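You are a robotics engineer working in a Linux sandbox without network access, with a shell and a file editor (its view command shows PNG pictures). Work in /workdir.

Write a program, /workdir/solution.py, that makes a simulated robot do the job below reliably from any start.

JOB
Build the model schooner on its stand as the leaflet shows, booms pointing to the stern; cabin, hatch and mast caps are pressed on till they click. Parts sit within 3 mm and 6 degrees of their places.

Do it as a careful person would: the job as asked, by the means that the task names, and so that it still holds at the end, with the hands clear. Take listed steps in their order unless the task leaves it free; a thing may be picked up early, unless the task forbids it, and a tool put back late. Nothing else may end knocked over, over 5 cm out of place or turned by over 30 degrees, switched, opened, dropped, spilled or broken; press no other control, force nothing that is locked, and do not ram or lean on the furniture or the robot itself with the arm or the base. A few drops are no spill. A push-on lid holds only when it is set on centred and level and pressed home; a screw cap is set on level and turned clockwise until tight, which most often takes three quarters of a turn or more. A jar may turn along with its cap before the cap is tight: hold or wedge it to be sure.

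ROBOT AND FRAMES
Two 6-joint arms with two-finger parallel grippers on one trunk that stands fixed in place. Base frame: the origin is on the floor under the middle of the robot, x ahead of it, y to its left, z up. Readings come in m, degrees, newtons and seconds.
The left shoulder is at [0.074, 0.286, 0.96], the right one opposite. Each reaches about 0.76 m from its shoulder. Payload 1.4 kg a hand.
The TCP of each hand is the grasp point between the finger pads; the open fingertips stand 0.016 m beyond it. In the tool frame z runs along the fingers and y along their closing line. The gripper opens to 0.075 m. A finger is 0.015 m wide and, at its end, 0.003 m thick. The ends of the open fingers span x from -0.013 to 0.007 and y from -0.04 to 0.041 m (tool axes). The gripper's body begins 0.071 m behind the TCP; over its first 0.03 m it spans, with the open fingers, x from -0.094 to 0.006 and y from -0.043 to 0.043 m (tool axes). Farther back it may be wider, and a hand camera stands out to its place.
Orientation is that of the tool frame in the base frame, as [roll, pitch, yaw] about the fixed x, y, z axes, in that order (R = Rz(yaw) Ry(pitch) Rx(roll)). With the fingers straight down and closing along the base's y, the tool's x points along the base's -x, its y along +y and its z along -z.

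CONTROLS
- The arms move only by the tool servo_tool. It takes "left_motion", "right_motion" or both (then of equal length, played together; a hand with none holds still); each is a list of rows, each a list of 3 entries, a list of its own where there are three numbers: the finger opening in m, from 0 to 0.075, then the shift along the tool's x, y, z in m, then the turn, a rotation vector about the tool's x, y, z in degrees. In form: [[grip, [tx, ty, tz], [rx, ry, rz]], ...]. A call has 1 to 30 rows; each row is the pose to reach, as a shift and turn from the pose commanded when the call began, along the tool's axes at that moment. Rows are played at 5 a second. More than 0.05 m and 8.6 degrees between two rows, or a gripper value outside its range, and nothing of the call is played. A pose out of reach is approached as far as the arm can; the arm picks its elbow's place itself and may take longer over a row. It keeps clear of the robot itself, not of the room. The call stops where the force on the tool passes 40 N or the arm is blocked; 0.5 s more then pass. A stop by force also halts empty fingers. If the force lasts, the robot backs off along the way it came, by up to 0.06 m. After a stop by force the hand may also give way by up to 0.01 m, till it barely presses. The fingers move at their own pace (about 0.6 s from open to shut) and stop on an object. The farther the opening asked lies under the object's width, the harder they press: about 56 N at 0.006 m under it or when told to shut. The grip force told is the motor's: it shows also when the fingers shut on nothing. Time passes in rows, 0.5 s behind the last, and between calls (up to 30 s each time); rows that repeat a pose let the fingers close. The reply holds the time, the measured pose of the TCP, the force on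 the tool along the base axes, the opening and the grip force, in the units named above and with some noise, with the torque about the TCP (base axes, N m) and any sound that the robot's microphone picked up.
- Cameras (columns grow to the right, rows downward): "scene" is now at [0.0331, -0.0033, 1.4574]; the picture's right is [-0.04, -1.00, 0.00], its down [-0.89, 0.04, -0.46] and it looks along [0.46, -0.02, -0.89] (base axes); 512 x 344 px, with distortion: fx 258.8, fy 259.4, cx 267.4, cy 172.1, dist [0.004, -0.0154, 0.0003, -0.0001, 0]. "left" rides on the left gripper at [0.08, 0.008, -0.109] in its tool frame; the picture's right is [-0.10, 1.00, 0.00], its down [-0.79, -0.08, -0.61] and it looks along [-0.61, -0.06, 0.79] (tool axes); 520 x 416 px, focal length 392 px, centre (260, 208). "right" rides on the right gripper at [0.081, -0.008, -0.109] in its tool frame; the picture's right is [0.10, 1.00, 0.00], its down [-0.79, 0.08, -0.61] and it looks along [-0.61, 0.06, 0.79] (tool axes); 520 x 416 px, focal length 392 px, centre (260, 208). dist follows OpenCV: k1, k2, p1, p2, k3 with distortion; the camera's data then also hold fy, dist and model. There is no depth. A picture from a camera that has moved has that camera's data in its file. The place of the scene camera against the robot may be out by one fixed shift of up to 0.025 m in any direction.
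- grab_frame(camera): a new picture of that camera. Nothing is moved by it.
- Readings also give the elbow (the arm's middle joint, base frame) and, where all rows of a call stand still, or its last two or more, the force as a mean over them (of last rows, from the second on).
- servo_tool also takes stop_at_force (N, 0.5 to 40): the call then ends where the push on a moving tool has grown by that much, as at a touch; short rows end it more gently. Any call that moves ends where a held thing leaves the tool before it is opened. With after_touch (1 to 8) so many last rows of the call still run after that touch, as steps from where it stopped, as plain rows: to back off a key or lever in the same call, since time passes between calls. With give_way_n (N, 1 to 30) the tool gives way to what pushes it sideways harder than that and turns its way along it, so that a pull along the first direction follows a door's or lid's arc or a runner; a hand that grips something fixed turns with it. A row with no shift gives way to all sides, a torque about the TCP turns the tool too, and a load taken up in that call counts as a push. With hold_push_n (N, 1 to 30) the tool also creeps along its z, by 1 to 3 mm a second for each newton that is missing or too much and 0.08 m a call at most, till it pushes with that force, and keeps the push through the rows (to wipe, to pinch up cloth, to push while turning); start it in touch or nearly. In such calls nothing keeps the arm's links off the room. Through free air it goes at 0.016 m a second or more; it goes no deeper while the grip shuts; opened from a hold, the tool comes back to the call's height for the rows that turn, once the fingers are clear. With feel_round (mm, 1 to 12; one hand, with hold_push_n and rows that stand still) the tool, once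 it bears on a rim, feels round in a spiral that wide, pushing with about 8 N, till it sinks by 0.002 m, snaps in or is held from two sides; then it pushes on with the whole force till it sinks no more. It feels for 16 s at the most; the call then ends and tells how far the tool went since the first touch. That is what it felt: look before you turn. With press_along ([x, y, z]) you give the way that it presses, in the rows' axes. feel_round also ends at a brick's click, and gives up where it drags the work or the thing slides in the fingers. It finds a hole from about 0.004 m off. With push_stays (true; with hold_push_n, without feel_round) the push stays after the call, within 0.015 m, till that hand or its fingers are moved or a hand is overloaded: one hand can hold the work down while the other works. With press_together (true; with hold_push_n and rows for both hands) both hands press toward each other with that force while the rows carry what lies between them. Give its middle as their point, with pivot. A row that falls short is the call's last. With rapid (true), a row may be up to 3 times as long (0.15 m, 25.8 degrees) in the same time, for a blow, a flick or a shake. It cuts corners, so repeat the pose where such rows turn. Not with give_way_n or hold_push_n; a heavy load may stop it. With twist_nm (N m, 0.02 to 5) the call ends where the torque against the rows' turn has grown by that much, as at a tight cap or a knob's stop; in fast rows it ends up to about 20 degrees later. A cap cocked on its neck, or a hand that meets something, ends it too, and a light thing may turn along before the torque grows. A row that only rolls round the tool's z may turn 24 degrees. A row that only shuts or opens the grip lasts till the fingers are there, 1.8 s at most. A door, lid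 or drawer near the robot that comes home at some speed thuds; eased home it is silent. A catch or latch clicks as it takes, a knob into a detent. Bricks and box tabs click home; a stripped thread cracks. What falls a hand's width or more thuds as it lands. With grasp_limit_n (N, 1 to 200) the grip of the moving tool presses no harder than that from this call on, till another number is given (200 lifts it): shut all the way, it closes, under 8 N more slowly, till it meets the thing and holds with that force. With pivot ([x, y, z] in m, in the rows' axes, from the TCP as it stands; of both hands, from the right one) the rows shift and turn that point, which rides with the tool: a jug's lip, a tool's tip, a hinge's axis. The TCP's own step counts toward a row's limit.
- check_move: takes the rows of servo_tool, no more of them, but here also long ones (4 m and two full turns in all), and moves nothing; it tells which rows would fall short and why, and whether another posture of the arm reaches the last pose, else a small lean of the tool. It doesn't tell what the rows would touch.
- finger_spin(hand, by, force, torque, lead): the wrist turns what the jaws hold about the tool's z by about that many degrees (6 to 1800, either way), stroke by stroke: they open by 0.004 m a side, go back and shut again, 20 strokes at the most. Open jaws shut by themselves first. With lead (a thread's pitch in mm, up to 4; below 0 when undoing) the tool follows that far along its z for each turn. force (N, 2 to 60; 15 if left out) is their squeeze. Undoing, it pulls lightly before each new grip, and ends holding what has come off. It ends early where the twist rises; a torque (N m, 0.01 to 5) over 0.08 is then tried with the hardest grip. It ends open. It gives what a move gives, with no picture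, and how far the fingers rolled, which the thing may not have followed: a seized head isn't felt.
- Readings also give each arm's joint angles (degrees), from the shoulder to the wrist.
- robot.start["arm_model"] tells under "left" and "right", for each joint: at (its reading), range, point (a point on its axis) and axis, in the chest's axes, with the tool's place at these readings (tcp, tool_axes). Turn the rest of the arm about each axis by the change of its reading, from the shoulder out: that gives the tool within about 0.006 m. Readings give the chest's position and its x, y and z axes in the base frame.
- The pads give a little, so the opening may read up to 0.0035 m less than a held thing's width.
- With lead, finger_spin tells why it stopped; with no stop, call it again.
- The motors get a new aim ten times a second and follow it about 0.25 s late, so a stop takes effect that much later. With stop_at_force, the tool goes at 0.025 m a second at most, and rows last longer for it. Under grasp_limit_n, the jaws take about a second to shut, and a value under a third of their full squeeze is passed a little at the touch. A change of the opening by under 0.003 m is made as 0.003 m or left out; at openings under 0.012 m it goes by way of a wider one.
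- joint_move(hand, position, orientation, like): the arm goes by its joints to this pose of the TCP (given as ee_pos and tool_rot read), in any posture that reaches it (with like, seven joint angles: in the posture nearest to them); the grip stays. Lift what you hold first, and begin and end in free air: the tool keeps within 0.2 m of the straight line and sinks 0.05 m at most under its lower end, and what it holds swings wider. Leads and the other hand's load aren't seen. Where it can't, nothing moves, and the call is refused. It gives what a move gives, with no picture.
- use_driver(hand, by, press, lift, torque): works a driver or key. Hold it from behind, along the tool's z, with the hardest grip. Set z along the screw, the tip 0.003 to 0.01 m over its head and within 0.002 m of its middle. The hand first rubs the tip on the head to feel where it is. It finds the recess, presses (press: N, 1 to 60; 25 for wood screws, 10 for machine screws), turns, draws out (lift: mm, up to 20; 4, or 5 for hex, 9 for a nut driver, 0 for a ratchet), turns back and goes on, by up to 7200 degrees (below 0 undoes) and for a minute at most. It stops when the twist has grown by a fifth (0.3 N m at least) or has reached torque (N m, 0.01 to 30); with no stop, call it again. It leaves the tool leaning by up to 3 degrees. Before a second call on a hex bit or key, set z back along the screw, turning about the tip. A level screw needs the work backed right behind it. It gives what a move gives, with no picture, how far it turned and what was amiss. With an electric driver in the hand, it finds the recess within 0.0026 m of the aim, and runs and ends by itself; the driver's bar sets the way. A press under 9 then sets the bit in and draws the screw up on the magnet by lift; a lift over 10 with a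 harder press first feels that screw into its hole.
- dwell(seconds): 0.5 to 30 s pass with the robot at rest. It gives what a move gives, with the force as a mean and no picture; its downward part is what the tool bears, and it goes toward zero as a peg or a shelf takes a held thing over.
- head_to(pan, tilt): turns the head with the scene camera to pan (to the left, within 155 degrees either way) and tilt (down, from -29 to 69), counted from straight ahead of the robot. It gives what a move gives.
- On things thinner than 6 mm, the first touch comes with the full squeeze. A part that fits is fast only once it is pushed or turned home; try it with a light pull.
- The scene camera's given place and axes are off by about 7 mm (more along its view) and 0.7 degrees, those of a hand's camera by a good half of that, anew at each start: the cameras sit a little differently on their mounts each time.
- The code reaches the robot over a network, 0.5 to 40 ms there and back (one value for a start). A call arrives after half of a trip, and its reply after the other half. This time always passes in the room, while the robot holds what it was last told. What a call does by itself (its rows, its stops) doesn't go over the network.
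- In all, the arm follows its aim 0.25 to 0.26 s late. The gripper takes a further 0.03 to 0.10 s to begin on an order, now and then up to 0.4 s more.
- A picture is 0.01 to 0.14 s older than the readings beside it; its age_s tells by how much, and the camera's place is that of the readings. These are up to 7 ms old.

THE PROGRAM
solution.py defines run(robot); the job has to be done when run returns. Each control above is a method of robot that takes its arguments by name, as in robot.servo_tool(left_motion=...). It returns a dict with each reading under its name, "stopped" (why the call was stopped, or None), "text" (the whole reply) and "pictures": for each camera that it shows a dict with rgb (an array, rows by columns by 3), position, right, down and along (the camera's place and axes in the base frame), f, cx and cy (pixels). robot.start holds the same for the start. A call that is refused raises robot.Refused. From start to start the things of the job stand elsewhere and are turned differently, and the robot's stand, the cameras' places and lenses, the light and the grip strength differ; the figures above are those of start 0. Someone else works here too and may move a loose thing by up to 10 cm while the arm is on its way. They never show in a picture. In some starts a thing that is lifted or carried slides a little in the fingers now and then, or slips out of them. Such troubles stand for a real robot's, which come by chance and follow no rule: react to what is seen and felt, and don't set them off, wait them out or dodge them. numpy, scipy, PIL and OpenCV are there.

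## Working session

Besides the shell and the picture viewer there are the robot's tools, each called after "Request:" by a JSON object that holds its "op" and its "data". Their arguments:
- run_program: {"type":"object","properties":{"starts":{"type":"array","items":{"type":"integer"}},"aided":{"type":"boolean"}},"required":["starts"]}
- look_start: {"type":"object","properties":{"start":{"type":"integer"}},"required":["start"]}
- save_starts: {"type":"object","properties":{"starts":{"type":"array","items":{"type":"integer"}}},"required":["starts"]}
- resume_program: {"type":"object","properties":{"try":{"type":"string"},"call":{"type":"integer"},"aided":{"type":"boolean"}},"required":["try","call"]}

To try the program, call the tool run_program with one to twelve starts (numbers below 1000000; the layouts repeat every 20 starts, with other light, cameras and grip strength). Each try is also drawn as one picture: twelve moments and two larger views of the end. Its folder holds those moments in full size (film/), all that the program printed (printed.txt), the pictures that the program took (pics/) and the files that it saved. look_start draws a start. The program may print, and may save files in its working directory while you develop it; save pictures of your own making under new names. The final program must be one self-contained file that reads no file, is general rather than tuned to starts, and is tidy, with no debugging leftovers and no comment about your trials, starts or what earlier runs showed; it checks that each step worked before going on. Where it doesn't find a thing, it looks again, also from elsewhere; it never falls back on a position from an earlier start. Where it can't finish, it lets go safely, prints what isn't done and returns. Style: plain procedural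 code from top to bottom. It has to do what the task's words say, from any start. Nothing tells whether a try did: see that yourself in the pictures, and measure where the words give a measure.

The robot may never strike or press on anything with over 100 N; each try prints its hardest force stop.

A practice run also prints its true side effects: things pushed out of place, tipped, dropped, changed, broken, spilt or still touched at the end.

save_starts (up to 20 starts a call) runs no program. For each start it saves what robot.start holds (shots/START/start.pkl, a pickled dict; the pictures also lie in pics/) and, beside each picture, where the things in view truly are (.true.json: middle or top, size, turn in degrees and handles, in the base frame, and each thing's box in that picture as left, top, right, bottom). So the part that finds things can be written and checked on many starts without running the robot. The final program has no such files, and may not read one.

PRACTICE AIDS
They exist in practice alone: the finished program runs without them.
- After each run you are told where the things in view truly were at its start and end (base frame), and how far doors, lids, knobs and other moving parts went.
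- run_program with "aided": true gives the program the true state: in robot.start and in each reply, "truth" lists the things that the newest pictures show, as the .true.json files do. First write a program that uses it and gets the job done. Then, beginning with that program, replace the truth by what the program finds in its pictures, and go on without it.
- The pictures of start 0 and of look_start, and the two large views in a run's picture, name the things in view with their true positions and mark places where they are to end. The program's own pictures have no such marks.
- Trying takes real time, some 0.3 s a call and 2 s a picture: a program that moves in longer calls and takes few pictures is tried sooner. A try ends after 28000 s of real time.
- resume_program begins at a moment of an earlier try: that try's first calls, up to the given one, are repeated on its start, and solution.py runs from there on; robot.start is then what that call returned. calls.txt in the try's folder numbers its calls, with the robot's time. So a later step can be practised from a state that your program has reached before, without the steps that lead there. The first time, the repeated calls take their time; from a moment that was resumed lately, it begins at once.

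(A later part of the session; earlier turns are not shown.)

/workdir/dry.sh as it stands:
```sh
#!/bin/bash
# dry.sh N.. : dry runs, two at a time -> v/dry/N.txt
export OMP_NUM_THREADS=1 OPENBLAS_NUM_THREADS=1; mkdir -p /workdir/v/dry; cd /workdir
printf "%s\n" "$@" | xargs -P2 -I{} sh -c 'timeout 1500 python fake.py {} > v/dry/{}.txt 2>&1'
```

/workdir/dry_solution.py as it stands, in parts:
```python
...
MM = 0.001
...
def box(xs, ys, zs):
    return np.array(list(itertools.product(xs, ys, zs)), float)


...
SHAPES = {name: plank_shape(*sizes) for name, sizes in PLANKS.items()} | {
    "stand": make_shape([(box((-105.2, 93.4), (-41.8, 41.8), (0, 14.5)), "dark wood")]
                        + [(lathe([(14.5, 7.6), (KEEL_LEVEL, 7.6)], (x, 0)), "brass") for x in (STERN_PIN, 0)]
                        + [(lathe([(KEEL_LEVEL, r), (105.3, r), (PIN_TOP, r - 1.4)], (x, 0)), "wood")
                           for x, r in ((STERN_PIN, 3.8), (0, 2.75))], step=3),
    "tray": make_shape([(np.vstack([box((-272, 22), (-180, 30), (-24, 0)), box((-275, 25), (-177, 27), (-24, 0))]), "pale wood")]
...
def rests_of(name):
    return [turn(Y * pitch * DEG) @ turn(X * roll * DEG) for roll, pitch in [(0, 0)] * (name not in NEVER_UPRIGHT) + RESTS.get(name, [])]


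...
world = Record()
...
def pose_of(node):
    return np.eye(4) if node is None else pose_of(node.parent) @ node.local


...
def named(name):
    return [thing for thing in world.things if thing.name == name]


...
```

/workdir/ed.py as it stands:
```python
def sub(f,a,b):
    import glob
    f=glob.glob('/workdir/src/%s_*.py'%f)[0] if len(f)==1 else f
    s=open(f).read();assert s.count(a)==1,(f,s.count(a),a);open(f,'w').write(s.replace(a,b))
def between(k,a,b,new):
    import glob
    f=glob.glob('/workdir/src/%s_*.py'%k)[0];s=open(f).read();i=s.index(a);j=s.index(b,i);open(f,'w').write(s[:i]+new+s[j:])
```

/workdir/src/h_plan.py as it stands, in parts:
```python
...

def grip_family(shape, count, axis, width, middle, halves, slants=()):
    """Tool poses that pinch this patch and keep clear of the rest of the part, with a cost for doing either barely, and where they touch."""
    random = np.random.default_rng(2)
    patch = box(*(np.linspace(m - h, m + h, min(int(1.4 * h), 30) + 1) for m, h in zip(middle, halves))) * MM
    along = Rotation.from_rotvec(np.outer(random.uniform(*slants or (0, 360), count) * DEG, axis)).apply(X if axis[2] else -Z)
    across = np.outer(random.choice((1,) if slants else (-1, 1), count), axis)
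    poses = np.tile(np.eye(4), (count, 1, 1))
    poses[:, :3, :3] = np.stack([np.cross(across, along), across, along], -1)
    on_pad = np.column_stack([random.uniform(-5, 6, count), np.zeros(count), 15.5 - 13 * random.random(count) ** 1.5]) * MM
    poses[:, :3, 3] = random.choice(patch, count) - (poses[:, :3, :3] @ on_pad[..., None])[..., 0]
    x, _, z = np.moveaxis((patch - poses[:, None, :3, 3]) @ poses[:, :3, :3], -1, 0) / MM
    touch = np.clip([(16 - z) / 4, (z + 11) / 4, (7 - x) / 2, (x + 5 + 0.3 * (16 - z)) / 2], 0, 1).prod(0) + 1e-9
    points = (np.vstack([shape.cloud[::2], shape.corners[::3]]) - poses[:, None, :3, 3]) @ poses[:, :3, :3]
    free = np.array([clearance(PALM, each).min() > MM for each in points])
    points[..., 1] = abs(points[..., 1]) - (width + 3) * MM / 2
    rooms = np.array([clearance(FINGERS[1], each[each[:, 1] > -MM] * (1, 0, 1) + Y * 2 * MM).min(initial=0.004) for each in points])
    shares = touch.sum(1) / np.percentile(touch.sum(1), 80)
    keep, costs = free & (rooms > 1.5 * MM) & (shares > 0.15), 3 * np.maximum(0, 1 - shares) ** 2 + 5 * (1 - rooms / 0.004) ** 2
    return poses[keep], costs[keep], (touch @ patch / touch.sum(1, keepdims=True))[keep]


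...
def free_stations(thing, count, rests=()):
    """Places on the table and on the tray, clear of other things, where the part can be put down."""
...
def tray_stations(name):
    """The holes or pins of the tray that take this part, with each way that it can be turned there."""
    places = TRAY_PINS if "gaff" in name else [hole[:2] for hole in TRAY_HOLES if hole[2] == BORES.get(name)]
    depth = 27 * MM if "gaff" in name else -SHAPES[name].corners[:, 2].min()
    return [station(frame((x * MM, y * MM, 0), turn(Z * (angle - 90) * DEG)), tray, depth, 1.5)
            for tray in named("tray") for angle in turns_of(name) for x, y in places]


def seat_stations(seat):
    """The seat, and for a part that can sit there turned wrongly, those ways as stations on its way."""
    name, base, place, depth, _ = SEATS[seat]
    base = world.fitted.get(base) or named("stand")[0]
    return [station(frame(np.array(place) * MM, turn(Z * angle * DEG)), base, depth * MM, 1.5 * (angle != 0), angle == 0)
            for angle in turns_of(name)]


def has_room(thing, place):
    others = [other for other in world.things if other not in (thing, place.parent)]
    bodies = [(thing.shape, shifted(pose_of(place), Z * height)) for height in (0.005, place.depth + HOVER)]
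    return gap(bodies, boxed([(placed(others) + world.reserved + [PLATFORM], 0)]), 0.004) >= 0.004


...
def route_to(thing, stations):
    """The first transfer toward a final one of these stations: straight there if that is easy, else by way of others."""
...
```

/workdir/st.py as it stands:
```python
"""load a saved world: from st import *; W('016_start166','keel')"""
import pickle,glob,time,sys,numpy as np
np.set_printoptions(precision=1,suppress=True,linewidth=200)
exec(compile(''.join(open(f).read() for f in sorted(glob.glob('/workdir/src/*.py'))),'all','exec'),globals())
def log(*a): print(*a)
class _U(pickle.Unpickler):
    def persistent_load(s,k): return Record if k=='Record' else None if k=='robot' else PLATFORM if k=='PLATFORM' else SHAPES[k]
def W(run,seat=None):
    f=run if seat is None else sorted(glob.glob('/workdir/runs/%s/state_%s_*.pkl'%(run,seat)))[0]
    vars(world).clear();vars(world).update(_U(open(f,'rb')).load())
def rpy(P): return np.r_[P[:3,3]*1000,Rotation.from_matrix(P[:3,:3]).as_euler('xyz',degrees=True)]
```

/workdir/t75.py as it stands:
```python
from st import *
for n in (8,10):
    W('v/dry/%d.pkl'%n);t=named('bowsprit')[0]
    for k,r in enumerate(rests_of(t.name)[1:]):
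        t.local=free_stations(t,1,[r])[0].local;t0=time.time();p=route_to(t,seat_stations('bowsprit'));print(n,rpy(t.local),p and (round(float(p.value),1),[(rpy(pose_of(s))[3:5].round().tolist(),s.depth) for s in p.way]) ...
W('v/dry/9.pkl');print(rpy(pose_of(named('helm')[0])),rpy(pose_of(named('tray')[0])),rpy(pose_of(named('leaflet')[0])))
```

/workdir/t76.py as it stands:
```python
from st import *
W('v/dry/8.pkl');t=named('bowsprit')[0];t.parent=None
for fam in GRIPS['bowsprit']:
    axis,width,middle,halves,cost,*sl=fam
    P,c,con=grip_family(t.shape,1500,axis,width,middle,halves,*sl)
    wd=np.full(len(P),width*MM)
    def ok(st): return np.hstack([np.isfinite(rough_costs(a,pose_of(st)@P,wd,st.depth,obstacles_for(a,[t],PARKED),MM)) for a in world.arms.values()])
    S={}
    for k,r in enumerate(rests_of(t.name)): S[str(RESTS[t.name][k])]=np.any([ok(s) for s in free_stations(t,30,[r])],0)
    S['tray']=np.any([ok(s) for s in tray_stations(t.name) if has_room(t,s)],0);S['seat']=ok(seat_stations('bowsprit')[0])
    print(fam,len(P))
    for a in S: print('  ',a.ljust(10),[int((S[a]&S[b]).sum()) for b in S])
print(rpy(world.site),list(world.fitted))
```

```bash
cd /workdir; export OMP_NUM_THREADS=1 OPENBLAS_NUM_THREADS=1; cat > e_tmp.py <<'E'
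from ed import *
sub('h','''def grip_family(shape, count, axis, width, middle, halves, slants=()):''','''def off_the_ground(name, tools, width, margins):
    """The shifts that keep these grips' fingertips over the ground when the part lies with that side up."""
    ups = np.array([rest[2] for rest in rests_of(name)])
    ups = ups[(tools[:, :3, 2] @ ups.T).argmin(1)]
    tips = box((-5, 7), (-width / 2 - 7, width / 2 + 7), (16,)) * MM @ tools[:, :3, :3].transpose(0, 2, 1) + tools[:, None, :3, 3]
    lacking = (SHAPES[name].corners @ ups.T).min(0) + margins - (tips * ups[:, None]).sum(2).min(1)
    return ups * np.maximum(0, lacking)[:, None]


def grip_family(name, count, axis, width, middle, halves, slants=()):''')
sub('h','''    random = np.random.default_rng(2)
''','''    shape, random = SHAPES[name], np.random.default_rng(2)
''')
sub('h','''    x, _, z = np.moveaxis((patch''','''    poses[::2, :3, 3] += off_the_ground(name, poses, width, random.uniform(2, 3.5, count) * MM)[::2]
    x, _, z = np.moveaxis((patch''')
sub('h','grip_family(shape, count, axis','grip_family(name, count, axis')
E
python e_tmp.py; sed -i 's/grip_family(t.shape/grip_family(t.name/; s/;S\[.seat.\]=.*/;S.update({"seat%d"%k:ok(s) for k,s in enumerate(seat_stations("bowsprit"))})/' t76.py; python t76.py; python t75.py
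```

```text
(array([0., 1., 0.]), 10.1, (0, 0, 5), (12, 0, 5), 0) 1337
   (0, 9)     [665, 0, 0, 0, 99, 38, 11, 58, 14]
   (90, 3)    [0, 0, 0, 0, 0, 0, 0, 0, 0]
   (-90, 3)   [0, 0, 0, 0, 0, 0, 0, 0, 0]
   (180, 0)   [0, 0, 0, 369, 0, 0, 0, 0, 0]
   tray       [99, 0, 0, 0, 108, 24, 10, 33, 22]
   seat0      [38, 0, 0, 0, 24, 64, 5, 0, 11]
   seat1      [11, 0, 0, 0, 10, 5, 29, 8, 0]
   seat2      [58, 0, 0, 0, 33, 0, 8, 75, 7]
   seat3      [14, 0, 0, 0, 22, 11, 0, 7, 36]
(array([0., 1., 0.]), 9.5, (34, 0, 5), (18, 0, 5), 1) 1338
   (0, 9)     [473, 0, 0, 0, 136, 94, 83, 24, 88]
   (90, 3)    [0, 0, 0, 0, 0, 0, 0, 0, 0]
   (-90, 3)   [0, 0, 0, 0, 0, 0, 0, 0, 0]
   (180, 0)   [0, 0, 0, 344, 0, 0, 0, 0, 0]
   tray       [136, 0, 0, 0, 213, 57, 29, 25, 65]
   seat0      [94, 0, 0, 0, 57, 267, 41, 0, 91]
   seat1      [83, 0, 0, 0, 29, 41, 207, 6, 0]
   seat2      [24, 0, 0, 0, 25, 0, 6, 31, 11]
   seat3      [88, 0, 0, 0, 65, 91, 0, 11, 279]
(array([0., 0., 1.]), 9.9, (31, 0, 5), (24, 3, 0), 0.5) 685
   (0, 9)     [0, 0, 0, 0, 0, 0, 0, 0, 0]
   (90, 3)    [0, 161, 0, 0, 0, 0, 6, 0, 11]
   (-90, 3)   [0, 0, 136, 0, 0, 11, 27, 0, 0]
   (180, 0)   [0, 0, 0, 0, 0, 0, 0, 0, 0]
   tray       [0, 0, 0, 0, 0, 0, 0, 0, 0]
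   seat0      [0, 0, 11, 0, 0, 66, 0, 0, 0]
   seat1      [0, 6, 27, 0, 0, 0, 73, 0, 0]
   seat2      [0, 0, 0, 0, 0, 0, 0, 0, 0]
   seat3      [0, 11, 0, 0, 0, 0, 0, 0, 82]
(array([1., 0., 0.]), 68, (22, 0, 5), (0, 3, 5), 1.5) 932
   (0, 9)     [178, 0, 0, 0, 156, 33, 32, 24, 54]
   (90, 3)    [0, 38, 0, 0, 0, 0, 0, 0, 0]
   (-90, 3)   [0, 0, 40, 0, 0, 0, 3, 0, 0]
   (180, 0)   [0, 0, 0, 365, 0, 0, 0, 0, 0]
   tray       [156, 0, 0, 0, 182, 37, 40, 30, 60]
   seat0      [33, 0, 0, 0, 37, 50, 16, 0, 16]
   seat1      [32, 0, 3, 0, 40, 16, 151, 9, 0]
   seat2      [24, 0, 0, 0, 30, 0, 9, 32, 14]
   seat3      [54, 0, 0, 0, 60, 16, 0, 14, 177]
(array([1., 0., 0.]), 68, (22, 1.6, 5), (0, 1, 4), 2, [-66, -42]) 751
   (0, 9)     [55, 0, 0, 0, 55, 0, 25, 55, 28]
   (90, 3)    [0, 120, 0, 0, 0, 0, 0, 0, 0]
   (-90, 3)   [0, 0, 0, 0, 0, 0, 0, 0, 0]
   (180, 0)   [0, 0, 0, 0, 0, 0, 0, 0, 0]
   tray       [55, 0, 0, 0, 118, 0, 33, 118, 54]
   seat0      [0, 0, 0, 0, 0, 0, 0, 0, 0]
   seat1      [25, 0, 0, 0, 33, 0, 209, 33, 0]
   seat2      [55, 0, 0, 0, 118, 0, 33, 144, 66]
   seat3      [28, 0, 0, 0, 54, 0, 0, 66, 492]
(array([-1., -0., -0.]), 68, (22, 1.6, 5), (0, 1, 4), 2, [42, 66]) 708
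   (0, 9)     [0, 0, 0, 0, 0, 0, 0, 0, 0]
   (90, 3)    [0, 42, 0, 0, 0, 0, 0, 0, 20]
   (-90, 3)   [0, 0, 0, 0, 0, 0, 0, 0, 0]
   (180, 0)   [0, 0, 0, 0, 0, 0, 0, 0, 0]
   tray       [0, 0, 0, 0, 41, 0, 0, 0, 18]
   seat0      [0, 0, 0, 0, 0, 0, 0, 0, 0]
   seat1      [0, 0, 0, 0, 0, 0, 0, 0, 0]
   seat2      [0, 0, 0, 0, 0, 0, 0, 0, 0]
   seat3      [0, 20, 0, 0, 18, 0, 0, 0, 657]
(array([1., 0., 0.]), 68, (22, -1.6, 5), (0, 1, 4), 2, [42, 66]) 714
   (0, 9)     [0, 0, 0, 0, 0, 0, 0, 0, 0]
   (90, 3)    [0, 0, 0, 0, 0, 0, 0, 0, 0]
   (-90, 3)   [0, 0, 28, 0, 0, 0, 14, 0, 0]
   (180, 0)   [0, 0, 0, 0, 0, 0, 0, 0, 0]
   tray       [0, 0, 0, 0, 65, 0, 36, 0, 0]
   seat0      [0, 0, 0, 0, 0, 0, 0, 0, 0]
   seat1      [0, 0, 14, 0, 36, 0, 664, 0, 0]
   seat2      [0, 0, 0, 0, 0, 0, 0, 0, 0]
   seat3      [0, 0, 0, 0, 0, 0, 0, 0, 0]
(array([-1., -0., -0.]), 68, (22, -1.6, 5), (0, 1, 4), 2, [-66, -42]) 778
   (0, 9)     [67, 0, 0, 0, 67, 67, 38, 0, 27]
   (90, 3)    [0, 0, 0, 0, 0, 0, 0, 0, 0]
   (-90, 3)   [0, 0, 145, 0, 0, 0, 73, 0, 0]
   (180, 0)   [0, 0, 0, 0, 0, 0, 0, 0, 0]
   tray       [67, 0, 0, 0, 120, 120, 60, 0, 33]
   seat0      [67, 0, 0, 0, 120, 148, 74, 0, 33]
   seat1      [38, 0, 73, 0, 60, 74, 726, 0, 0]
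   seat2      [0, 0, 0, 0, 0, 0, 0, 0, 0]
   seat3      [27, 0, 0, 0, 33, 33, 0, 0, 212]
[466.1 111.3 740.   -0.    0.  -82.3] ['keel', 'red plank', 'white plank', 'yellow plank', 'blue plank', 'deck', 'cabin', 'hatch', 'helm']
8 [559.5 146.1 745.7  90.    3.   68.6] None 6
8 [266.7 349.1 745.7 -90.    3.   37.5] None 5
8 [521.5 349.1 749.9 180.    0.  178.2] None 5
10 [ 358.9 -228.5  745.7   90.     3.   140. ] None 6
10 [ 357.2 -143.2  745.7  -90.     3.    88.8] None 6
10 [284.2 -55.2 749.9 180.    0.  169.2] (26.1, [([70.0, 3.0], 0.0), ([90.0, 3.0], 0.0), ([90.0, 3.0], 0.0), ([0.0, 0.0], 0.009000000000000001), ([0.0, -0.0], 0.009000000000000001)]) 13
[ 623.3 -337.5  748.5  -87.   -90.     0. ] [ 574. -248.  764.    0.    0.    6.] [680.   0. 740.   0.   0.   0.]<sys>:0: UserWarning: Gimbal lock detected. Setting third angle to zero since it is not possible to uniquely determine all angles.
```

```bash
cd /workdir; export OMP_NUM_THREADS=1 OPENBLAS_NUM_THREADS=1; cat > t75.py <<'E'
from st import *
for n in (8,10):
    W('v/dry/%d.pkl'%n);t=named('bowsprit')[0];print(t.parent and t.parent.name,rpy(world.site),len(world.reserved),[has_room(t,s) for s in seat_stations('bowsprit')],[has_room(t,s) for s in tray_stations('bowsprit')]);t.parent=None;world.reserved=[]
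    print([has_room(t,s) for s in seat_stations('bowsprit')])
    for k,r in enumerate(rests_of(t.name)[1:]):
        t.local=free_stations(t,1,[r])[0].local;t0=time.time();p=route_to(t,seat_stations('bowsprit'));print(n,rpy(t.local),p and (round(float(p.value),1),p.width,[(rpy(pose_of(s))[3:6].round().tolist(),s.depth) for s in p.way]),round(time.time()-t0))
E
python t75.py
```

```text
left [466.1 111.3 740.   -0.    0.  -82.3] 24 [True, True, True, True] [np.False_, True, True, np.False_, np.False_, True, np.False_, True, True, np.False_, True, True]
[True, True, True, True]
8 [559.5 146.1 745.7  90.    3.   68.6] None 14
8 [266.7 349.1 745.7 -90.    3.   37.5] (6.4, np.float64(0.0099), [([-0.0, 0.0, -82.0], 0.009000000000000001)]) 0
8 [303.2 329.1 749.9 180.    0.  -31.3] (17.5, np.float64(0.068), [([-110.0, 3.0, -134.0], 0.0), ([-90.0, 3.0, -134.0], 0.0), ([-0.0, 0.0, -82.0], 0.009000000000000001)]) 13
right [450.5  13.4 740.    0.   -0.  -71.5] 24 [True, True, True, True] [np.False_, True, True, np.False_, True, True, np.False_, True, True, np.False_, True, True]
[True, True, True, True]
10 [ 358.9 -228.5  745.7   90.     3.   140. ] (21.5, np.float64(0.0099), [([90.0, 3.0, 174.0], 0.0), ([0.0, 0.0, -161.0], 0.009000000000000001), ([0.0, -0.0, -71.0], 0.009000000000000001)]) 4
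10 [543.4 152.2 745.7 -90.    3.   52.5] (7.1, np.float64(0.0099), [([0.0, -0.0, -71.0], 0.009000000000000001)]) 3
10 [523.5 224.9 749.9 180.    0.  -33. ] (21.3, np.float64(0.0101), [([180.0, 0.0, 39.0], 0.0), ([-110.0, 3.0, 8.0], 0.0), ([-90.0, 3.0, 8.0], 0.0), ([0.0, -0.0, -71.0], 0.009000000000000001)]) 14
```

```bash
cd /workdir; export OMP_NUM_THREADS=1 OPENBLAS_NUM_THREADS=1; ./build.sh dev 0; cp solution.py dry_solution.py; (FAST=1 ./dry.sh 8 10 18 13 22 9 1 2 3 5 7 11 12 14 16 17 19 > v/dry/all.txt 2>&1 &) ; cat src/e_world.py
```

```text
2959 solution.py
# ---------------------------------------------------------------- what is known: one Kalman filter over all poses

world = Record()
ARM_ERRORS = np.array([[1.5, 1.5, 1.5, 4, 2.5, 2.5],  # joint offsets in degrees
                       [0.01, 0.05, 0.1, 0.8, 1.5, 2],  # flex in degrees per newton metre
                       [0.03, 0.03, 0.02, 0.03, 0.03, 0.03],  # backlash
                       [0.08, 0.08, 0.08, 0.14, 0.14, 0.14]]) * DEG  # a rest that drifts with the posture
USUAL_ERRORS = np.array([[0, 0, 0, -1, 0, 0], [0, 0.03, 0.03, 0.5, 0.9, 0.6], [-0.148, -0.055, -0.02, 0, -0.04, -0.035], [0] * 6]) * DEG
MOUNT_DOUBT = spread((3.5, 3.5, 7.5), 0.4)


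def add_node(name, local, doubt, parent=None, **more):
    """A pose that rides on its parent's; the filter holds its error as a nudge along the parent's axes."""
    slots = len(world.covariance) + np.arange(len(doubt))
    world.covariance = block_diag(world.covariance, doubt)
    world.nodes.append(Record(name=name, local=local, parent=parent, slots=slots, effect=np.eye(6), **more))
    return world.nodes[-1]


def pose_of(node):
    return np.eye(4) if node is None else pose_of(node.parent) @ node.local


def slopes_of(node, point):
    """How the filter's unknowns nudge the node about this point, along the base axes."""
    slopes = np.zeros((6, len(world.covariance)))
    while node is not None:
        above = pose_of(node.parent)
        slopes[:, node.slots] = lever(point - carry(above, node.local[:3, 3])) @ both(above[:3, :3]) @ node.effect
        node = node.parent
    return slopes


def doubt_between(node, reference, point):
    slopes = slopes_of(node, point) - slopes_of(reference, point)
    return slopes @ world.covariance @ slopes.T


def learn(node, reference, information, pull):
    """Takes in a measurement of the node against the reference: its information and its pull on the node."""
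    point = pose_of(node)[:3, 3]
    slopes = slopes_of(node, point) - slopes_of(reference, point)
    shared = world.covariance @ slopes.T
    gain = shared @ np.linalg.inv(np.eye(6) + information @ slopes @ shared)
    change = gain @ pull
    world.covariance -= gain @ information @ shared.T
    world.covariance = (world.covariance + world.covariance.T) / 2
    for each in world.nodes:
        if each.name in HANDS:
            each.errors += change[each.slots].reshape(4, 6)
            update_arm(each)
        else:
            each.local = nudged(each.local, change[each.slots])


def attach(node, parent):
    """From now on the node rides on this parent."""
    pose, above = pose_of(node), pose_of(parent)
    change = np.eye(len(world.covariance))
    change[node.slots] = both(above[:3, :3].T) @ (slopes_of(node, pose[:3, 3]) - slopes_of(parent, pose[:3, 3]))
    world.covariance = change @ world.covariance @ change.T
    node.parent, node.local = parent, inverse(above) @ pose


def loosen(node, doubt, about=None):
    """Allows for an unknown nudge of the node, given along the axes and about the origin of a pose."""
    about = pose_of(node) if about is None else about
    into = both(pose_of(node.parent)[:3, :3].T) @ lever(pose_of(node)[:3, 3] - about[:3, 3]) @ both(about[:3, :3])
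    world.covariance[np.ix_(node.slots, node.slots)] += into @ doubt @ into.T


def shake(arm):
    """Allows for an arm being less well known than it seemed."""
    world.covariance[arm.slots[:6], arm.slots[:6]] += (0.25 * ARM_ERRORS[0]) ** 2


def reset(node, parent, local, doubt):
    world.covariance[node.slots, :] = world.covariance[:, node.slots] = 0
    world.covariance[np.ix_(node.slots, node.slots)] = doubt
    node.parent, node.local = parent, local


def error_terms(arm, q):
    return np.array([np.ones(6), joint_effects(q)[1], np.where(arm.forward, 1, -1), np.ones(6)])


def update_arm(arm):
    """The true joint angles and tool pose that follow from the arm's reading."""
    arm.q = arm.reading + (arm.errors * arm.terms).sum(0)
    arm.local = link_poses(np.eye(4), arm.q)[6]


def note_reading(arm, tool):
    reading = joints_for(SHOULDERS[arm.name], tool)
    moved, arm.reading = norm(reading - arm.reading), reading
    kept, drift = np.exp(-moved / (30 * DEG)) * (0.95 if moved > 0.3 * DEG else 1), arm.slots[18:]
    arm.errors[3] *= kept
    world.covariance[drift, :] *= kept
    world.covariance[:, drift] *= kept
    world.covariance[drift, drift] += (1 - kept ** 2) * ARM_ERRORS[3] ** 2
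    arm.terms = error_terms(arm, reading)
    update_arm(arm)
    arm.effect = np.tile(joint_effects(arm.q)[0], 4) * arm.terms.ravel()


def read_tool(reply, hand):
    return frame(reply[hand + "_ee_pos"], Rotation.from_euler("xyz", reply[hand + "_tool_rot"], degrees=True).as_matrix())


def note_reply(reply):
    for hand, arm in world.arms.items():
        note_reading(arm, read_tool(reply, hand))
        arm.width = reply[hand + "_width"]
    return reply


def begin(robot):
    vars(world).update(robot=robot, covariance=np.zeros((0, 0)), nodes=[], things=[], lost=[], arms={}, fitted={},
                       fixtures={"platform": PLATFORM}, reserved=[], tried=[], head=None, clicks=0, failures=0, random=np.random.default_rng(1))
    for hand in HANDS:
        tool = read_tool(robot.start, hand)
        base = add_node("shoulder", shifted(SHOULDERS[hand], (-0.013, 0, 0.004)), spread(14, 0.15))
        arm = add_node(hand, np.eye(4), np.diag(ARM_ERRORS.ravel() ** 2), base, errors=USUAL_ERRORS.copy(),
                       reading=joints_for(SHOULDERS[hand], tool), command=tool, opening=OPEN, synced=False,
                       forward=np.ones(6, bool), trim=np.zeros(6), trims=0)
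        axes = both(camera_mount(hand)[:3, :3])
        arm.camera = add_node("camera", camera_mount(hand), axes @ MOUNT_DOUBT @ axes.T, arm, casts=[],
                              given=inverse(tool) @ make_view(robot.start["pictures"][hand]).pose)
        world.arms[hand] = arm
    note_reply(robot.start)


def add_thing(name, local, doubt, parent=None, socket=None):
    """A thing of the kit; its socket is the hole or pin that it is in or on, and misses counts the views that lacked it."""
    world.things.append(add_node(name, local, doubt, parent, shape=SHAPES[name], socket=socket, misses=0,
                                 confirmed=False, clicked=False))
    return world.things[-1]


def forget(thing):
    world.lost.append(Record(name=thing.name, shape=thing.shape, local=pose_of(thing), parent=None))
    world.things = [other for other in world.things if not rides_on(other, thing)]
    world.fitted = {seat: part for seat, part in world.fitted.items() if part in world.things}


def named(name):
    return [thing for thing in world.things if thing.name == name]


def rides_on(node, other):
    return node is not None and (node is other or rides_on(node.parent, other))


def middle_of(thing):
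    return carry(pose_of(thing), thing.shape.centre)


def arm_bodies(arm, q=None, opening=None):
    """An arm's bodies as (shape, pose) pairs: fingers, palm, motor, links and camera."""
    poses = link_poses(arm.parent.local, arm.q if q is None else q)
    return (gripper(poses[6], arm.width if opening is None else opening) + [(MOTOR, poses[6])]
            + [(shape, poses[link]) for link, shape in LINKS.items()] + [(CAMERA_STALK[arm.name], poses[6])])


def placed(things):
    return [(thing.shape, pose_of(thing)) for thing in things]


def snapshot():
    return world.covariance.copy(), [(node, node.local, vars(node).get("errors", np.zeros(0)).copy()) for node in world.nodes]


def restore(saved):
    world.covariance = saved[0].copy()
    for node, local, errors in saved[1]:
        node.local = local
        if node.name in HANDS:
            node.errors = errors.copy()
            update_arm(node)


# ---------------------------------------------------------------- looking

def aim_view(view, without=()):
    """Gives the view its present pose and all that may block its sight."""
    view.pose = pose_of(view.camera)
    view.robot = [body for arm in world.arms.values() for body in arm_bodies(arm)[:3 if view.camera is arm.camera else None]]
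    view.blockers = view.robot + placed(thing for thing in world.things if thing not in without)
    return view


def balance(view):
    """Takes the camera's colour cast out of a view; it is learnt from the bare table."""
    places = box(np.linspace(0.25, 0.6, 15), np.linspace(-0.45, 0.45, 40), [TABLE])
    pixels = project(view, places[in_sight(view, places)])
    if len(pixels) > 50 and len(view.camera.casts) < 7:
        view.camera.casts.append(np.median(-np.diff(np.log(pixels_at(view.image, pixels[None])[0] + 12)), 0) - PALETTE["table"][:2])
    red, blue = np.median(view.camera.casts, 0).clip(-0.12, 0.12) if view.camera.casts else (0, 0)
    view.image = (view.image + 12) * np.exp(np.float32([-red, 0, blue])) - 12
    return view


def take_picture(arm):
    view = make_view(world.robot.grab_frame(camera=arm.name)["pictures"][arm.name])
    note_reading(arm, view.pose @ inverse(arm.camera.given))
    view.camera = arm.camera
    return balance(aim_view(view))


def scene_picture():
    view = make_view(world.robot.grab_frame(camera="scene")["pictures"]["scene"])
    world.head = view.camera = world.head or add_node("head", view.pose, spread(15, 0.8), casts=[])
    return balance(aim_view(view))


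def fit_noise(view, shape, pose, edges):
    """The error that a fit can't know of; most of it is in the distance from the camera, the more so the narrower the outline."""
    middle, noise = carry(pose, shape.centre), spread(0.08, 0.2)
    outward = (edges.pixels * edges.normals).sum(1)
    width = norm(outward - edges.normals @ np.linalg.lstsq(edges.normals, outward, rcond=None)[0]) / len(outward) ** 0.5
    noise[:3, :3] += np.clip(0.3 / (width + 1), 0.006, 0.025) ** 2 * np.outer(middle - view.pose[:3, 3], middle - view.pose[:3, 3])
    return lever(pose[:3, 3] - middle) @ noise @ lever(pose[:3, 3] - middle).T


def evidence(fit, pose, noise, trust=1.0):
    """A fit's information and its pull on this pose, weakened by that noise."""
    damping = trust * np.linalg.inv(np.eye(6) + trust * fit.information @ noise)
    return damping @ fit.information, damping @ (fit.pull + fit.information @ step_between(pose, fit.pose))


def slid(view, pose, shape, pixels):
    """The pose shifted by that many pixels in the picture."""
    distance = (carry(pose, shape.centre) - view.pose[:3, 3]) @ view.pose[:3, 2]
    return shifted(pose, view.pose[:3, :2] @ pixels * distance / view.focal)


def search_starts(view, shape, pose, root, edges, moves, reach):
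    """Poses to start a fit from: stepped along the doubt that changes the outline most, then slid to suit the picture."""
    shifts = np.linalg.lstsq(edges.normals, moves, rcond=0.05)[0]
    _, sizes, modes = np.linalg.svd((moves - edges.normals @ shifts) / len(moves) ** 0.5, full_matrices=False)
    pixels = np.dstack(np.meshgrid(*[np.arange(-reach, reach + 1)] * 2))
    unlikely = (pixels @ np.linalg.inv(shifts @ shifts.T + 4 * np.eye(2)) * pixels).sum(2)
    count, found = min(int(sizes[0]), 7), []
    for amount in np.arange(-count, count + 1) * 2.5 / max(count, 1):
        turned = nudged(pose, root @ modes[0] * amount)
        turned = slid(view, turned, shape, -shifts @ modes[0] * amount)
        scores = shift_scores(view, visible_edges(shape, turned, view), reach) - 0.004 * (unlikely + amount ** 2)
        found.append((scores.max(), amount, slid(view, turned, shape, peak_of(scores) - reach)))
    return [start for _, _, start in sorted(found, reverse=True)[:3]]


def measure(view, thing):
    """Fits a thing where it is expected. Returns the fit, or None where too little of it is in sight."""
    aim_view(view, [thing])
    shape, pose = thing.shape, pose_of(thing)
    edges = visible_edges(shape, pose, view)
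    if edges.weights.sum() < 10:
        return None
    noise = fit_noise(view, shape, pose, edges)
    doubt = doubt_between(thing, view.camera, pose[:3, 3]) + noise
    root = np.linalg.cholesky(doubt)
    moves = edge_slopes(view, pose, shape.points[edges.index], edges.normals) @ root
    reach = int(min(3 * np.linalg.norm(moves, axis=1).max() + 2, 80))
    starts = [pose] + (search_starts(view, shape, pose, root, edges, moves, reach) if reach > 7 else [])
    fits = [rate(fit_shape(shape, pose, view, doubt, (min(reach, 6), 3, 2) if reach > 3 else (3, 2), start), shape, view) for start in starts]
    for fit in fits:
        fit.surprise = norm(np.linalg.solve(root, step_between(pose, fit.pose))) ** 2
    fit = max(fits, key=lambda fit: fit.score - 0.004 * fit.surprise)
    fit.good = fit.surprise < 40 and fit.support > 0.22 and fit.score > np.interp(reach, (5, 25), (0.4, 0.6 + 4 / (fit.count + 10)))
    if fit.good:
        learn(thing, view.camera, *evidence(fit, pose, noise, 0.3))
    return fit


def measure_all(view, things):
    """Measures these things, the plainest first. An unsure camera tries several to begin with and keeps the best outcome."""
    amounts = {thing: visible_edges(thing.shape, pose_of(thing), aim_view(view, [thing])).weights.sum() for thing in things}
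    order = [thing for thing in sorted(amounts, key=amounts.get, reverse=True) if amounts[thing] >= 10]
    unsure = [thing for thing in order if np.trace(doubt_between(thing, view.camera, middle_of(thing))[:3, :3]) > 0.008 ** 2]
    before, outcomes = snapshot(), []
    for first in unsure[:4] or order[:1]:
        restore(before)
        fits = {thing: measure(view, thing) for thing in sorted(order, key=lambda thing: thing is not first)}
        fits = {thing: fit for thing, fit in fits.items() if fit}
        outcomes.append((sum(fit.score * fit.count for fit in fits.values() if fit.good), len(outcomes), fits, snapshot()))
    _, _, fits, after = max(outcomes, default=(0, 0, {}, before))
    restore(after)
    return fits


def mean_score(fits):
    return sum(fit.score * fit.count for fit in fits.values()) / max(1, sum(fit.count for fit in fits.values()))


def measure_or_allow(view, things, allow, gain):
    """Measures these things, and again with a mishap allowed for if they don't suit the view well.

    Returns the fits, and whether the mishap is taken to have happened: for that it has to suit the view better by the gain."""
    before = snapshot()
    fits, after = measure_all(view, things), snapshot()
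    if fits and mean_score(fits) < 1.2 - 3 * gain:
        restore(before)
        allow()
        wider = measure_all(view, things)
        amount = sum(fit.count for fit in wider.values() if fit.good)
        if amount and mean_score(wider) > mean_score(fits) + gain * (1 + (130 if gain > 0.2 else 30) / amount):
            log("  slipped", "ARM" if gain > 0.2 else things[0].name, round(mean_score(fits), 2), round(mean_score(wider), 2), step_between(dict((n, l) for n, l, _ in after[1])[things[0]], things[0].local) * (1000, 1000, 1000, 57, 57, 57))  #D
            return wider, True
        restore(after)
    return fits, False


def study(view, *slips):
    """Measures all that a view shows. The camera's arm may be off, and each slip, (thing, doubt, about), may have happened."""
    groups = [[thing for thing in world.things if rides_on(thing, slip[0]) and not any(rides_on(thing, later[0]) for later in slips[k + 1:])]
              for k, slip in enumerate(slips)]
    steady = [thing for thing in world.things if thing.name != "leaflet" and not any(thing in group for group in groups)]
    view.fits, _ = measure_or_allow(view, steady, lambda: shake(view.camera.parent), 0.22)
    for slip, group in zip(slips, groups):
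        before, end_on = pose_of(slip[0]), slip[0].parent is view.camera.parent and slip[0].name not in BIG
        fits, slipped = measure_or_allow(view, group, lambda: loosen(*slip), 0.15 if end_on else 0.05)
        view.fits |= fits
        if slipped and slip[0].name == "stand" and norm(step_between(before, pose_of(slip[0]))[:3]) > 2 * MM:
            shake(view.camera.parent)
    for thing, fit in view.fits.items():
        thing.misses = 0 if fit.good else thing.misses + (fit.count > 20 and fit.score < 0.4)
    return aim_view(view)


def look(arm, *slips):
    return study(take_picture(arm), *slips)


def shows(view, thing):
    return thing in view.fits and bool(view.fits[thing].good)


def lacks(view, thing):
    return thing in view.fits and view.fits[thing].count > 20 and view.fits[thing].score < 0.3


def calibrate_mount(arm):
    """Finds the camera's place on its hand from the outline of the open fingers. Returns the view."""
    view, tool, fits = take_picture(arm), pose_of(arm), []
    view.blockers, into = [(PALM, tool)], lever(tool[:3, 3] - view.pose[:3, 3]) @ both(view.pose[:3, :3])
    for distance in np.arange(-20, 21, 4) * MM:
        start = shifted(tool, view.pose[:3, 2] * distance)
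        shift = peak_of(shift_scores(view, visible_edges(OPEN_FINGERS, start, view), 48)) - 48
        start = shifted(start, view.pose[:3, :2] @ shift * 0.13 / view.focal)
        fits.append(fit_shape(OPEN_FINGERS, tool, view, into @ MOUNT_DOUBT @ into.T, (10, 6, 3, 2, 2), start))
    fit = max(fits, key=lambda fit: fit.support)
    log("  mount", arm.name, round(fit.support, 2), step_between(tool, fit.pose)[:3] * 1000)  #D
    if fit.support > 0.56:
        learn(arm, arm.camera, *evidence(fit, tool, spread(0.25, 0.2)))
    return aim_view(view)
```

```bash
cd /workdir; cat tr.py t72.py summ.py; for d in runs/016*; do echo $d $(grep -c FITTED $d/printed.txt) $(grep FITTED $d/printed.txt | tail -6 | tr '\n' ' '); done
```

```text
"""tr.py RUN t0 t1 names.. : true poses relative to the deck whenever they change"""
import sys,pickle,numpy as np
L=pickle.load(open('runs/%s/log.pkl'%sys.argv[1],'rb'));t0,t1=map(float,sys.argv[2:4]);names=sys.argv[4:]
last={};deck=None;lastdeck=None
for e in L:
    r=e['reply'];T=r.get('truth') if e['call']=='grab_frame' else None
    clock=r.get('clock') or globals().get('clock',0);r['clock']=clock
    if not T: continue
    for t in T:
        if t['name']=='model deck': deck=t
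    if not t0<=r['clock']<=t1 or deck is None: continue
    a=np.radians(deck['yaw']);R=np.array([[np.cos(a),np.sin(a),0],[-np.sin(a),np.cos(a),0],[0,0,1]]);out=[]
    d=np.r_[np.array(deck['centre'])*1000,deck['yaw']]
    if lastdeck is None or abs(d-lastdeck).max()>1.1: out.append('DECK %s'%d.round().astype(int));lastdeck=d
    for t in T:
        if any(n in t['name'] for n in names):
            c=R@(np.array(t['centre'])-deck['centre'])*1000
            if abs(c[0])>170 or abs(c[1])>100: continue
            k=(t['name'],c[0]>0 if 'mast' in t['name'] else 0);v=np.r_[c,0 if 'mast' in t['name'] else (t['yaw']-deck['yaw']+180)%360-180,t.get('tilt',0)]
            if k not in last or abs(v-last[k]).max()>1.5: out.append('%s %s'%(t['name'].replace('model ','')[:8],' '.join(map(str,v.round().astype(int)))));last[k]=v
    if out: print(round(r['clock']),'#%d'%e['pic'],' | '.join(out))
import pickle,sys
last=None
for e in pickle.load(open('runs/%s/log.pkl'%sys.argv[1],'rb')):
    for t in (e['reply'].get('truth') if e['call']=='grab_frame' else None) or []:
        if sys.argv[2] in t['name'] and e['pic']<int(sys.argv[3]):
            v=(t['centre'],t['yaw'],t['tilt'],t['foot_top_z'])
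            if v!=last: print(e['pic'],*v)
            last=v
"""summ.py RUN : per seat time and troubles"""
import sys,glob,re,collections
for f in sorted(glob.glob('runs/%s*/printed.txt'%sys.argv[1])):
    out=[];t0=0;tr=collections.Counter()
    for l in open(f):
        if l.startswith('Trouble:'): tr[re.sub(r'the |there is ','',l[9:].strip())[:40]]+=1
        m=re.match(r'\s*(\d+) (FITTED|SKIPPED|site) ?(.*)',l)
        if m:
            t=int(m[1]);out.append('%s%s %d%s'%('SKIP ' if m[2]=='SKIPPED' else '',m[3][:9] if m[2]!='site' else 'site',t-t0,' '+str(dict(tr)).replace("'",'').replace('"','') if tr else ''));t0=t;tr.clear()
    print('==',f[5:-12],t0,'; '.join(out),'END',dict(tr))
runs/016_start160 18 2097 FITTED foremast 2255 FITTED large gaff 2336 FITTED small gaff 2450 FITTED jib 2549 FITTED main cap 2701 FITTED fore cap
runs/016_start161 0
runs/016_start162 12 1270 FITTED cabin 1345 FITTED hatch 2738 FITTED bowsprit 2801 FITTED port cask 2869 FITTED starboard cask 2967 FITTED main mast
runs/016_start164 15 1297 FITTED port cask 1357 FITTED starboard cask 1424 FITTED main mast 1504 FITTED foremast 1575 FITTED large gaff 1686 FITTED small gaff
runs/016_start165 25 2294 FITTED large gaff 2561 FITTED jib 2610 FITTED main cap 2709 FITTED large gaff 2743 FITTED small gaff 2841 FITTED jib
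runs/016_start166 0
runs/016_start170 0
runs/016_start171 15 1323 FITTED bowsprit 1410 FITTED port cask 1678 FITTED starboard cask 1748 FITTED main mast 1814 FITTED foremast 2027 FITTED large gaff
runs/016_start173 0
runs/016_start175 17 2403 FITTED main mast 2479 FITTED foremast 2652 FITTED large gaff 2767 FITTED small gaff 2908 FITTED jib 2986 FITTED main cap
runs/016_start176 8 776 FITTED white plank 846 FITTED yellow plank 905 FITTED blue plank 968 FITTED deck 1078 FITTED cabin 1278 FITTED hatch
runs/016_start178 0
```

```bash
cd /workdir; python tr.py 016_start175 2330 3100 "model mast" gaff; echo; python tr.py 016_start160 1950 2900 "model mast" gaff | cut -c1-130; grep -v "^ *[0-9]* " runs/016_start160/printed.txt | tail -5 | cut -c1-300; ls runs/016_start160
```

```text
2345 #356 DECK [484  63 833 -96]
2368 #359 mast -35 -2 90 0 0
2376 #360 mast -35 0 85 0 0
2385 #362 mast -35 0 83 0 0
2392 #364 mast -36 0 66 0 0
2403 #366 mast -36 -1 58 0 0
2434 #371 mast 38 0 94 0 1
2444 #372 mast 41 -1 84 0 0
2462 #376 mast 39 0 85 0 0
2468 #378 mast 40 0 71 0 0
2479 #380 mast 40 0 58 0 0
2514 #385 large ga -67 25 201 -43 1
2521 #386 large ga -66 28 194 -43 1
2535 #390 large ga -68 30 192 -43 0
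2540 #392 large ga -66 28 192 -43 0
2543 #394 large ga -65 28 178 -43 0
2558 #396 mast -41 4 59 0 6 | large ga -72 36 81 -44 7
2588 #400 large ga -73 33 82 -43 6
2613 #404 large ga -72 35 82 -44 6
2643 #408 large ga -72 37 81 -45 7
2687 #413 small ga 32 23 200 -75 0
2695 #414 small ga 34 24 192 -75 0
2701 #416 small ga 30 23 185 -76 2
2706 #418 small ga 34 25 188 -77 1
2716 #422 small ga 33 25 173 -76 0
2731 #424 mast 39 2 58 0 3 | small ga 33 30 80 -76 4
2847 #442 large ga -70 37 82 -45 7 | small ga 31 31 80 -74 3
2865 #444 small ga 29 31 80 -74 4
2874 #446 mast 37 3 58 0 4 | small ga 27 31 80 -73 4
2901 #450 mast 36 5 58 0 5 | large ga -71 37 82 -47 7 | small ga 26 32 79 -72 6

1952 #287 DECK [435 -36 833 -85] | mast -37 -2 88 0 0
1956 #288 mast -36 -1 84 0 0
1964 #290 mast -36 1 79 0 1
1976 #292 mast -36 0 72 0 0
1988 #294 mast -36 0 58 0 0
2026 #299 mast 39 -3 91 0 0
2041 #300 mast 39 0 87 0 1
2063 #302 mast 39 0 85 0 0
2071 #304 mast 38 -1 83 0 1
2078 #306 mast 40 -1 84 0 0
2085 #308 mast 39 0 68 0 1
2097 #310 mast 40 0 58 0 0
2133 #315 large ga -36 -41 201 91 0
2140 #316 large ga -36 -41 194 91 0
2147 #318 large ga -31 -41 194 92 1
2152 #320 large ga -33 -40 193 92 1
2158 #322 large ga -35 -40 192 92 1
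2161 #324 large ga -35 -41 179 92 1
2178 #326 mast -35 -4 59 0 4 | large ga -33 -48 83 92 4
2245 #336 large ga -32 -48 83 94 5
2287 #342 small ga 24 -22 192 55 0
2296 #343 small ga 24 -19 188 55 1
2316 #349 small ga 24 -21 189 55 1
2320 #351 small ga 25 -21 173 55 1
2336 #353 mast 40 -2 58 0 2 | large ga -29 -49 83 97 5 | small ga 24 -25 81 55 3
2424 #367 mast -33 -4 59 0 4 | mast 39 -3 58 0 4 | large ga -27 -48 84 98 5 | small ga 22 -26 80 55 4
2439 #369 mast 37 -3 58 0 5 | large ga -25 -47 84 99 5 | small ga 20 -27 79 54 5
2450 #371 large ga -23 -47 83 100 5 | small ga 20 -25 80 53 5
2500 #381 large ga -26 -46 84 100 3
2512 #383 large ga -25 -48 83 100 5
2533 #385 mast -35 -2 58 0 2 | large ga -28 -45 85 100 2
2549 #387 mast -35 -5 59 0 5 | large ga -27 -48 83 100 5 | small ga 18 -26 80 53 5
2621 #401 mast 35 -2 58 0 5 | small ga 17 -24 79 53 5
2640 #403 small ga 18 -26 80 53 5
2657 #405 large ga -25 -48 83 100 6 | small ga 16 -23 79 53 5
2668 #407 small ga 18 -26 79 52 6
2683 #409 small ga 16 -24 79 52 6
2701 #411 mast 35 -4 59 0 7 | small ga 16 -26 79 51 7
Trouble: there is no way to move the bowsprit
Trouble: there is no way to move the bowsprit
LIMIT
END clock 3001.1 pics 447 calls 1339 real 6133 cpu 885 fitted 15
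............................................................................................................................................................................................................................................................................................................
calls.txt
film
film.png
log.pkl
pics
printed.txt
shots.pkl
solution.py
state_blue_plank_305.pkl
state_bowsprit_1249.pkl
state_bowsprit_651.pkl
state_cabin_414.pkl
state_deck_360.pkl
state_fore_cap_1156.pkl
state_foremast_887.pkl
state_hatch_514.pkl
state_helm_546.pkl
state_jib_1054.pkl
state_keel_90.pkl
state_large_gaff_933.pkl
state_main_cap_1107.pkl
state_main_mast_849.pkl
state_port_cask_781.pkl
state_red_plank_182.pkl
state_small_gaff_1009.pkl
state_starboard_cask_818.pkl
state_white_plank_220.pkl
state_yellow_plank_274.pkl
world.pkl
```

```bash
cd /workdir; python tr.py 016_start164 1500 2000 "model mast" gaff | cut -c1-130; echo; python tr.py 016_start171 1800 2400 "model mast" gaff | cut -c1-130; echo; python tr.py 016_start165 1400 3000 "model mast" gaff | cut -c1-130 | tail -50
```

```text
1504 #251 DECK [495 -32 833 -94] | mast -36 0 58 0 0 | mast 39 1 58 0 0
1537 #256 large ga -36 -44 195 92 0
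1554 #259 large ga -36 -41 193 91 2
1560 #263 large ga -36 -41 178 92 1
1575 #265 mast -36 -3 59 0 3 | large ga -35 -47 84 91 3
1602 #270 small ga 38 -25 196 90 0
1612 #271 small ga 39 -27 189 90 0
1620 #273 small ga 40 -25 189 92 1
1631 #277 small ga 40 -28 188 91 1
1635 #279 small ga 40 -25 174 91 1
1650 #281 mast 40 -4 58 0 4 | small ga 41 -32 80 90 4
1679 #285 small ga 42 -32 80 92 4
1875 #317 mast -34 -3 59 0 4 | mast 42 -4 58 0 4 | large ga -33 -47 84 91 4
1922 #327 DECK [497 -31 833 -93]
1961 #333 mast -34 -4 59 0 4
1999 #341 large ga -31 -48 84 92 5

1804 #285 DECK [ 525  293  833 -162] | mast -36 0 58 0 0 | mast 40 0 70 0 0
1814 #287 mast 39 0 58 0 0
1856 #292 large ga -8 32 203 -130 1
1865 #293 large ga -12 27 197 -130 4
1872 #294 large ga -13 31 194 -130 0
1877 #296 large ga -12 31 191 -130 0
1882 #298 mast -36 -2 58 0 1 | large ga -13 29 186 -130 1
1893 #300 large ga -12 30 195 -130 1
1904 #301 large ga -8 30 178 -130 1
1924 #303 large ga -10 28 192 -130 3
1932 #304 large ga -14 30 186 -130 1
1942 #306 large ga -10 30 196 -130 1
1955 #307 large ga -13 28 186 -130 1
1965 #309 large ga -11 28 193 -130 1
1974 #312 large ga -10 30 178 -130 1
1987 #314 mast -31 4 59 0 5 | large ga -2 36 82 -131 6
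2019 #318 large ga -3 39 82 -129 7
2057 #323 small ga 24 -18 192 45 0
2064 #324 small ga 24 -19 185 45 0
2074 #326 small ga 20 -17 189 45 0
2078 #328 small ga 21 -17 191 45 0
2083 #330 small ga 22 -18 159 44 2
2098 #332 mast 36 -5 59 0 6 | small ga 15 -26 79 44 6
2130 #336 mast 36 -3 59 0 5 | large ga -5 39 82 -129 6 | small ga 15 -22 80 42 5
2202 #347 mast 38 -3 59 0 4 | small ga 18 -23 80 42 4
2210 #348 small ga 15 -23 80 42 6
2337 #371 mast 36 -5 59 0 6 | small ga 19 -29 79 56 6
2339 #372 small ga 25 -32 79 68 7

1403 #243 DECK [504   3 833 -99]
1550 #271 mast -34 -2 93 0 0
1559 #272 mast -36 0 85 0 0
1580 #278 mast -36 0 67 0 0
1589 #280 mast -36 0 58 0 0
1621 #285 mast 40 -4 93 0 2
1631 #286 mast 39 2 83 0 0
1640 #288 mast 41 2 85 0 0
1645 #290 mast 38 1 82 0 0
1652 #292 mast 40 -1 85 0 0
1657 #294 mast 41 -1 70 0 0
1668 #296 mast 41 -1 58 0 0
1702 #301 large ga -23 -39 200 106 1
1710 #302 large ga -26 -36 192 105 0
1720 #304 large ga -24 -40 193 106 1
1725 #306 large ga -23 -39 191 106 0
1730 #308 large ga -25 -40 191 106 1
1733 #310 large ga -23 -40 176 107 0
1748 #312 mast -35 -3 59 0 4 | large ga -21 -45 83 108 5
1783 #318 small ga 32 24 196 -74 0
1792 #319 small ga 34 26 188 -74 0
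1800 #321 small ga 23 20 188 -57 3
1803 #323 small ga 25 20 186 -56 2
1808 #325 small ga 24 21 186 -54 2
1812 #327 small ga 25 18 173 -56 2
1829 #329 mast -33 -4 59 0 5 | mast 38 3 59 0 4 | large ga -17 -45 82 109 6 | small ga 20 25 80 -52 4
1859 #333 mast 37 5 59 0 5 | large ga -15 -45 82 111 6 | small ga 16 26 79 -44 5
1975 #352 mast -31 -5 59 0 7 | large ga -12 -45 82 112 8 | small ga 18 25 80 -45 4
1982 #354 small ga 16 25 80 -45 5
2018 #359 mast -33 -5 59 0 6 | large ga -14 -46 82 114 7
2184 #390 large ga -11 -44 82 116 7 | small ga 16 27 79 -45 6
2284 #406 large ga -17 -46 82 110 6
2318 #410 large ga -15 -47 82 110 7
2427 #425 mast 36 2 59 0 4 | small ga 17 23 80 -48 4
2456 #429 mast 36 4 58 0 5 | large ga -16 -46 82 112 7 | small ga 16 25 79 -47 5
2488 #433 small ga 15 27 79 -46 7
2601 #445 mast 36 2 59 0 4 | small ga 16 22 80 -46 4
2698 #458 large ga -17 -46 82 110 7
2736 #462 small ga 17 24 80 -49 4
2761 #466 mast 37 3 59 0 4 | large ga -15 -46 82 111 7
2795 #470 small ga 17 26 79 -48 6
2828 #474 mast 37 5 59 0 6
```

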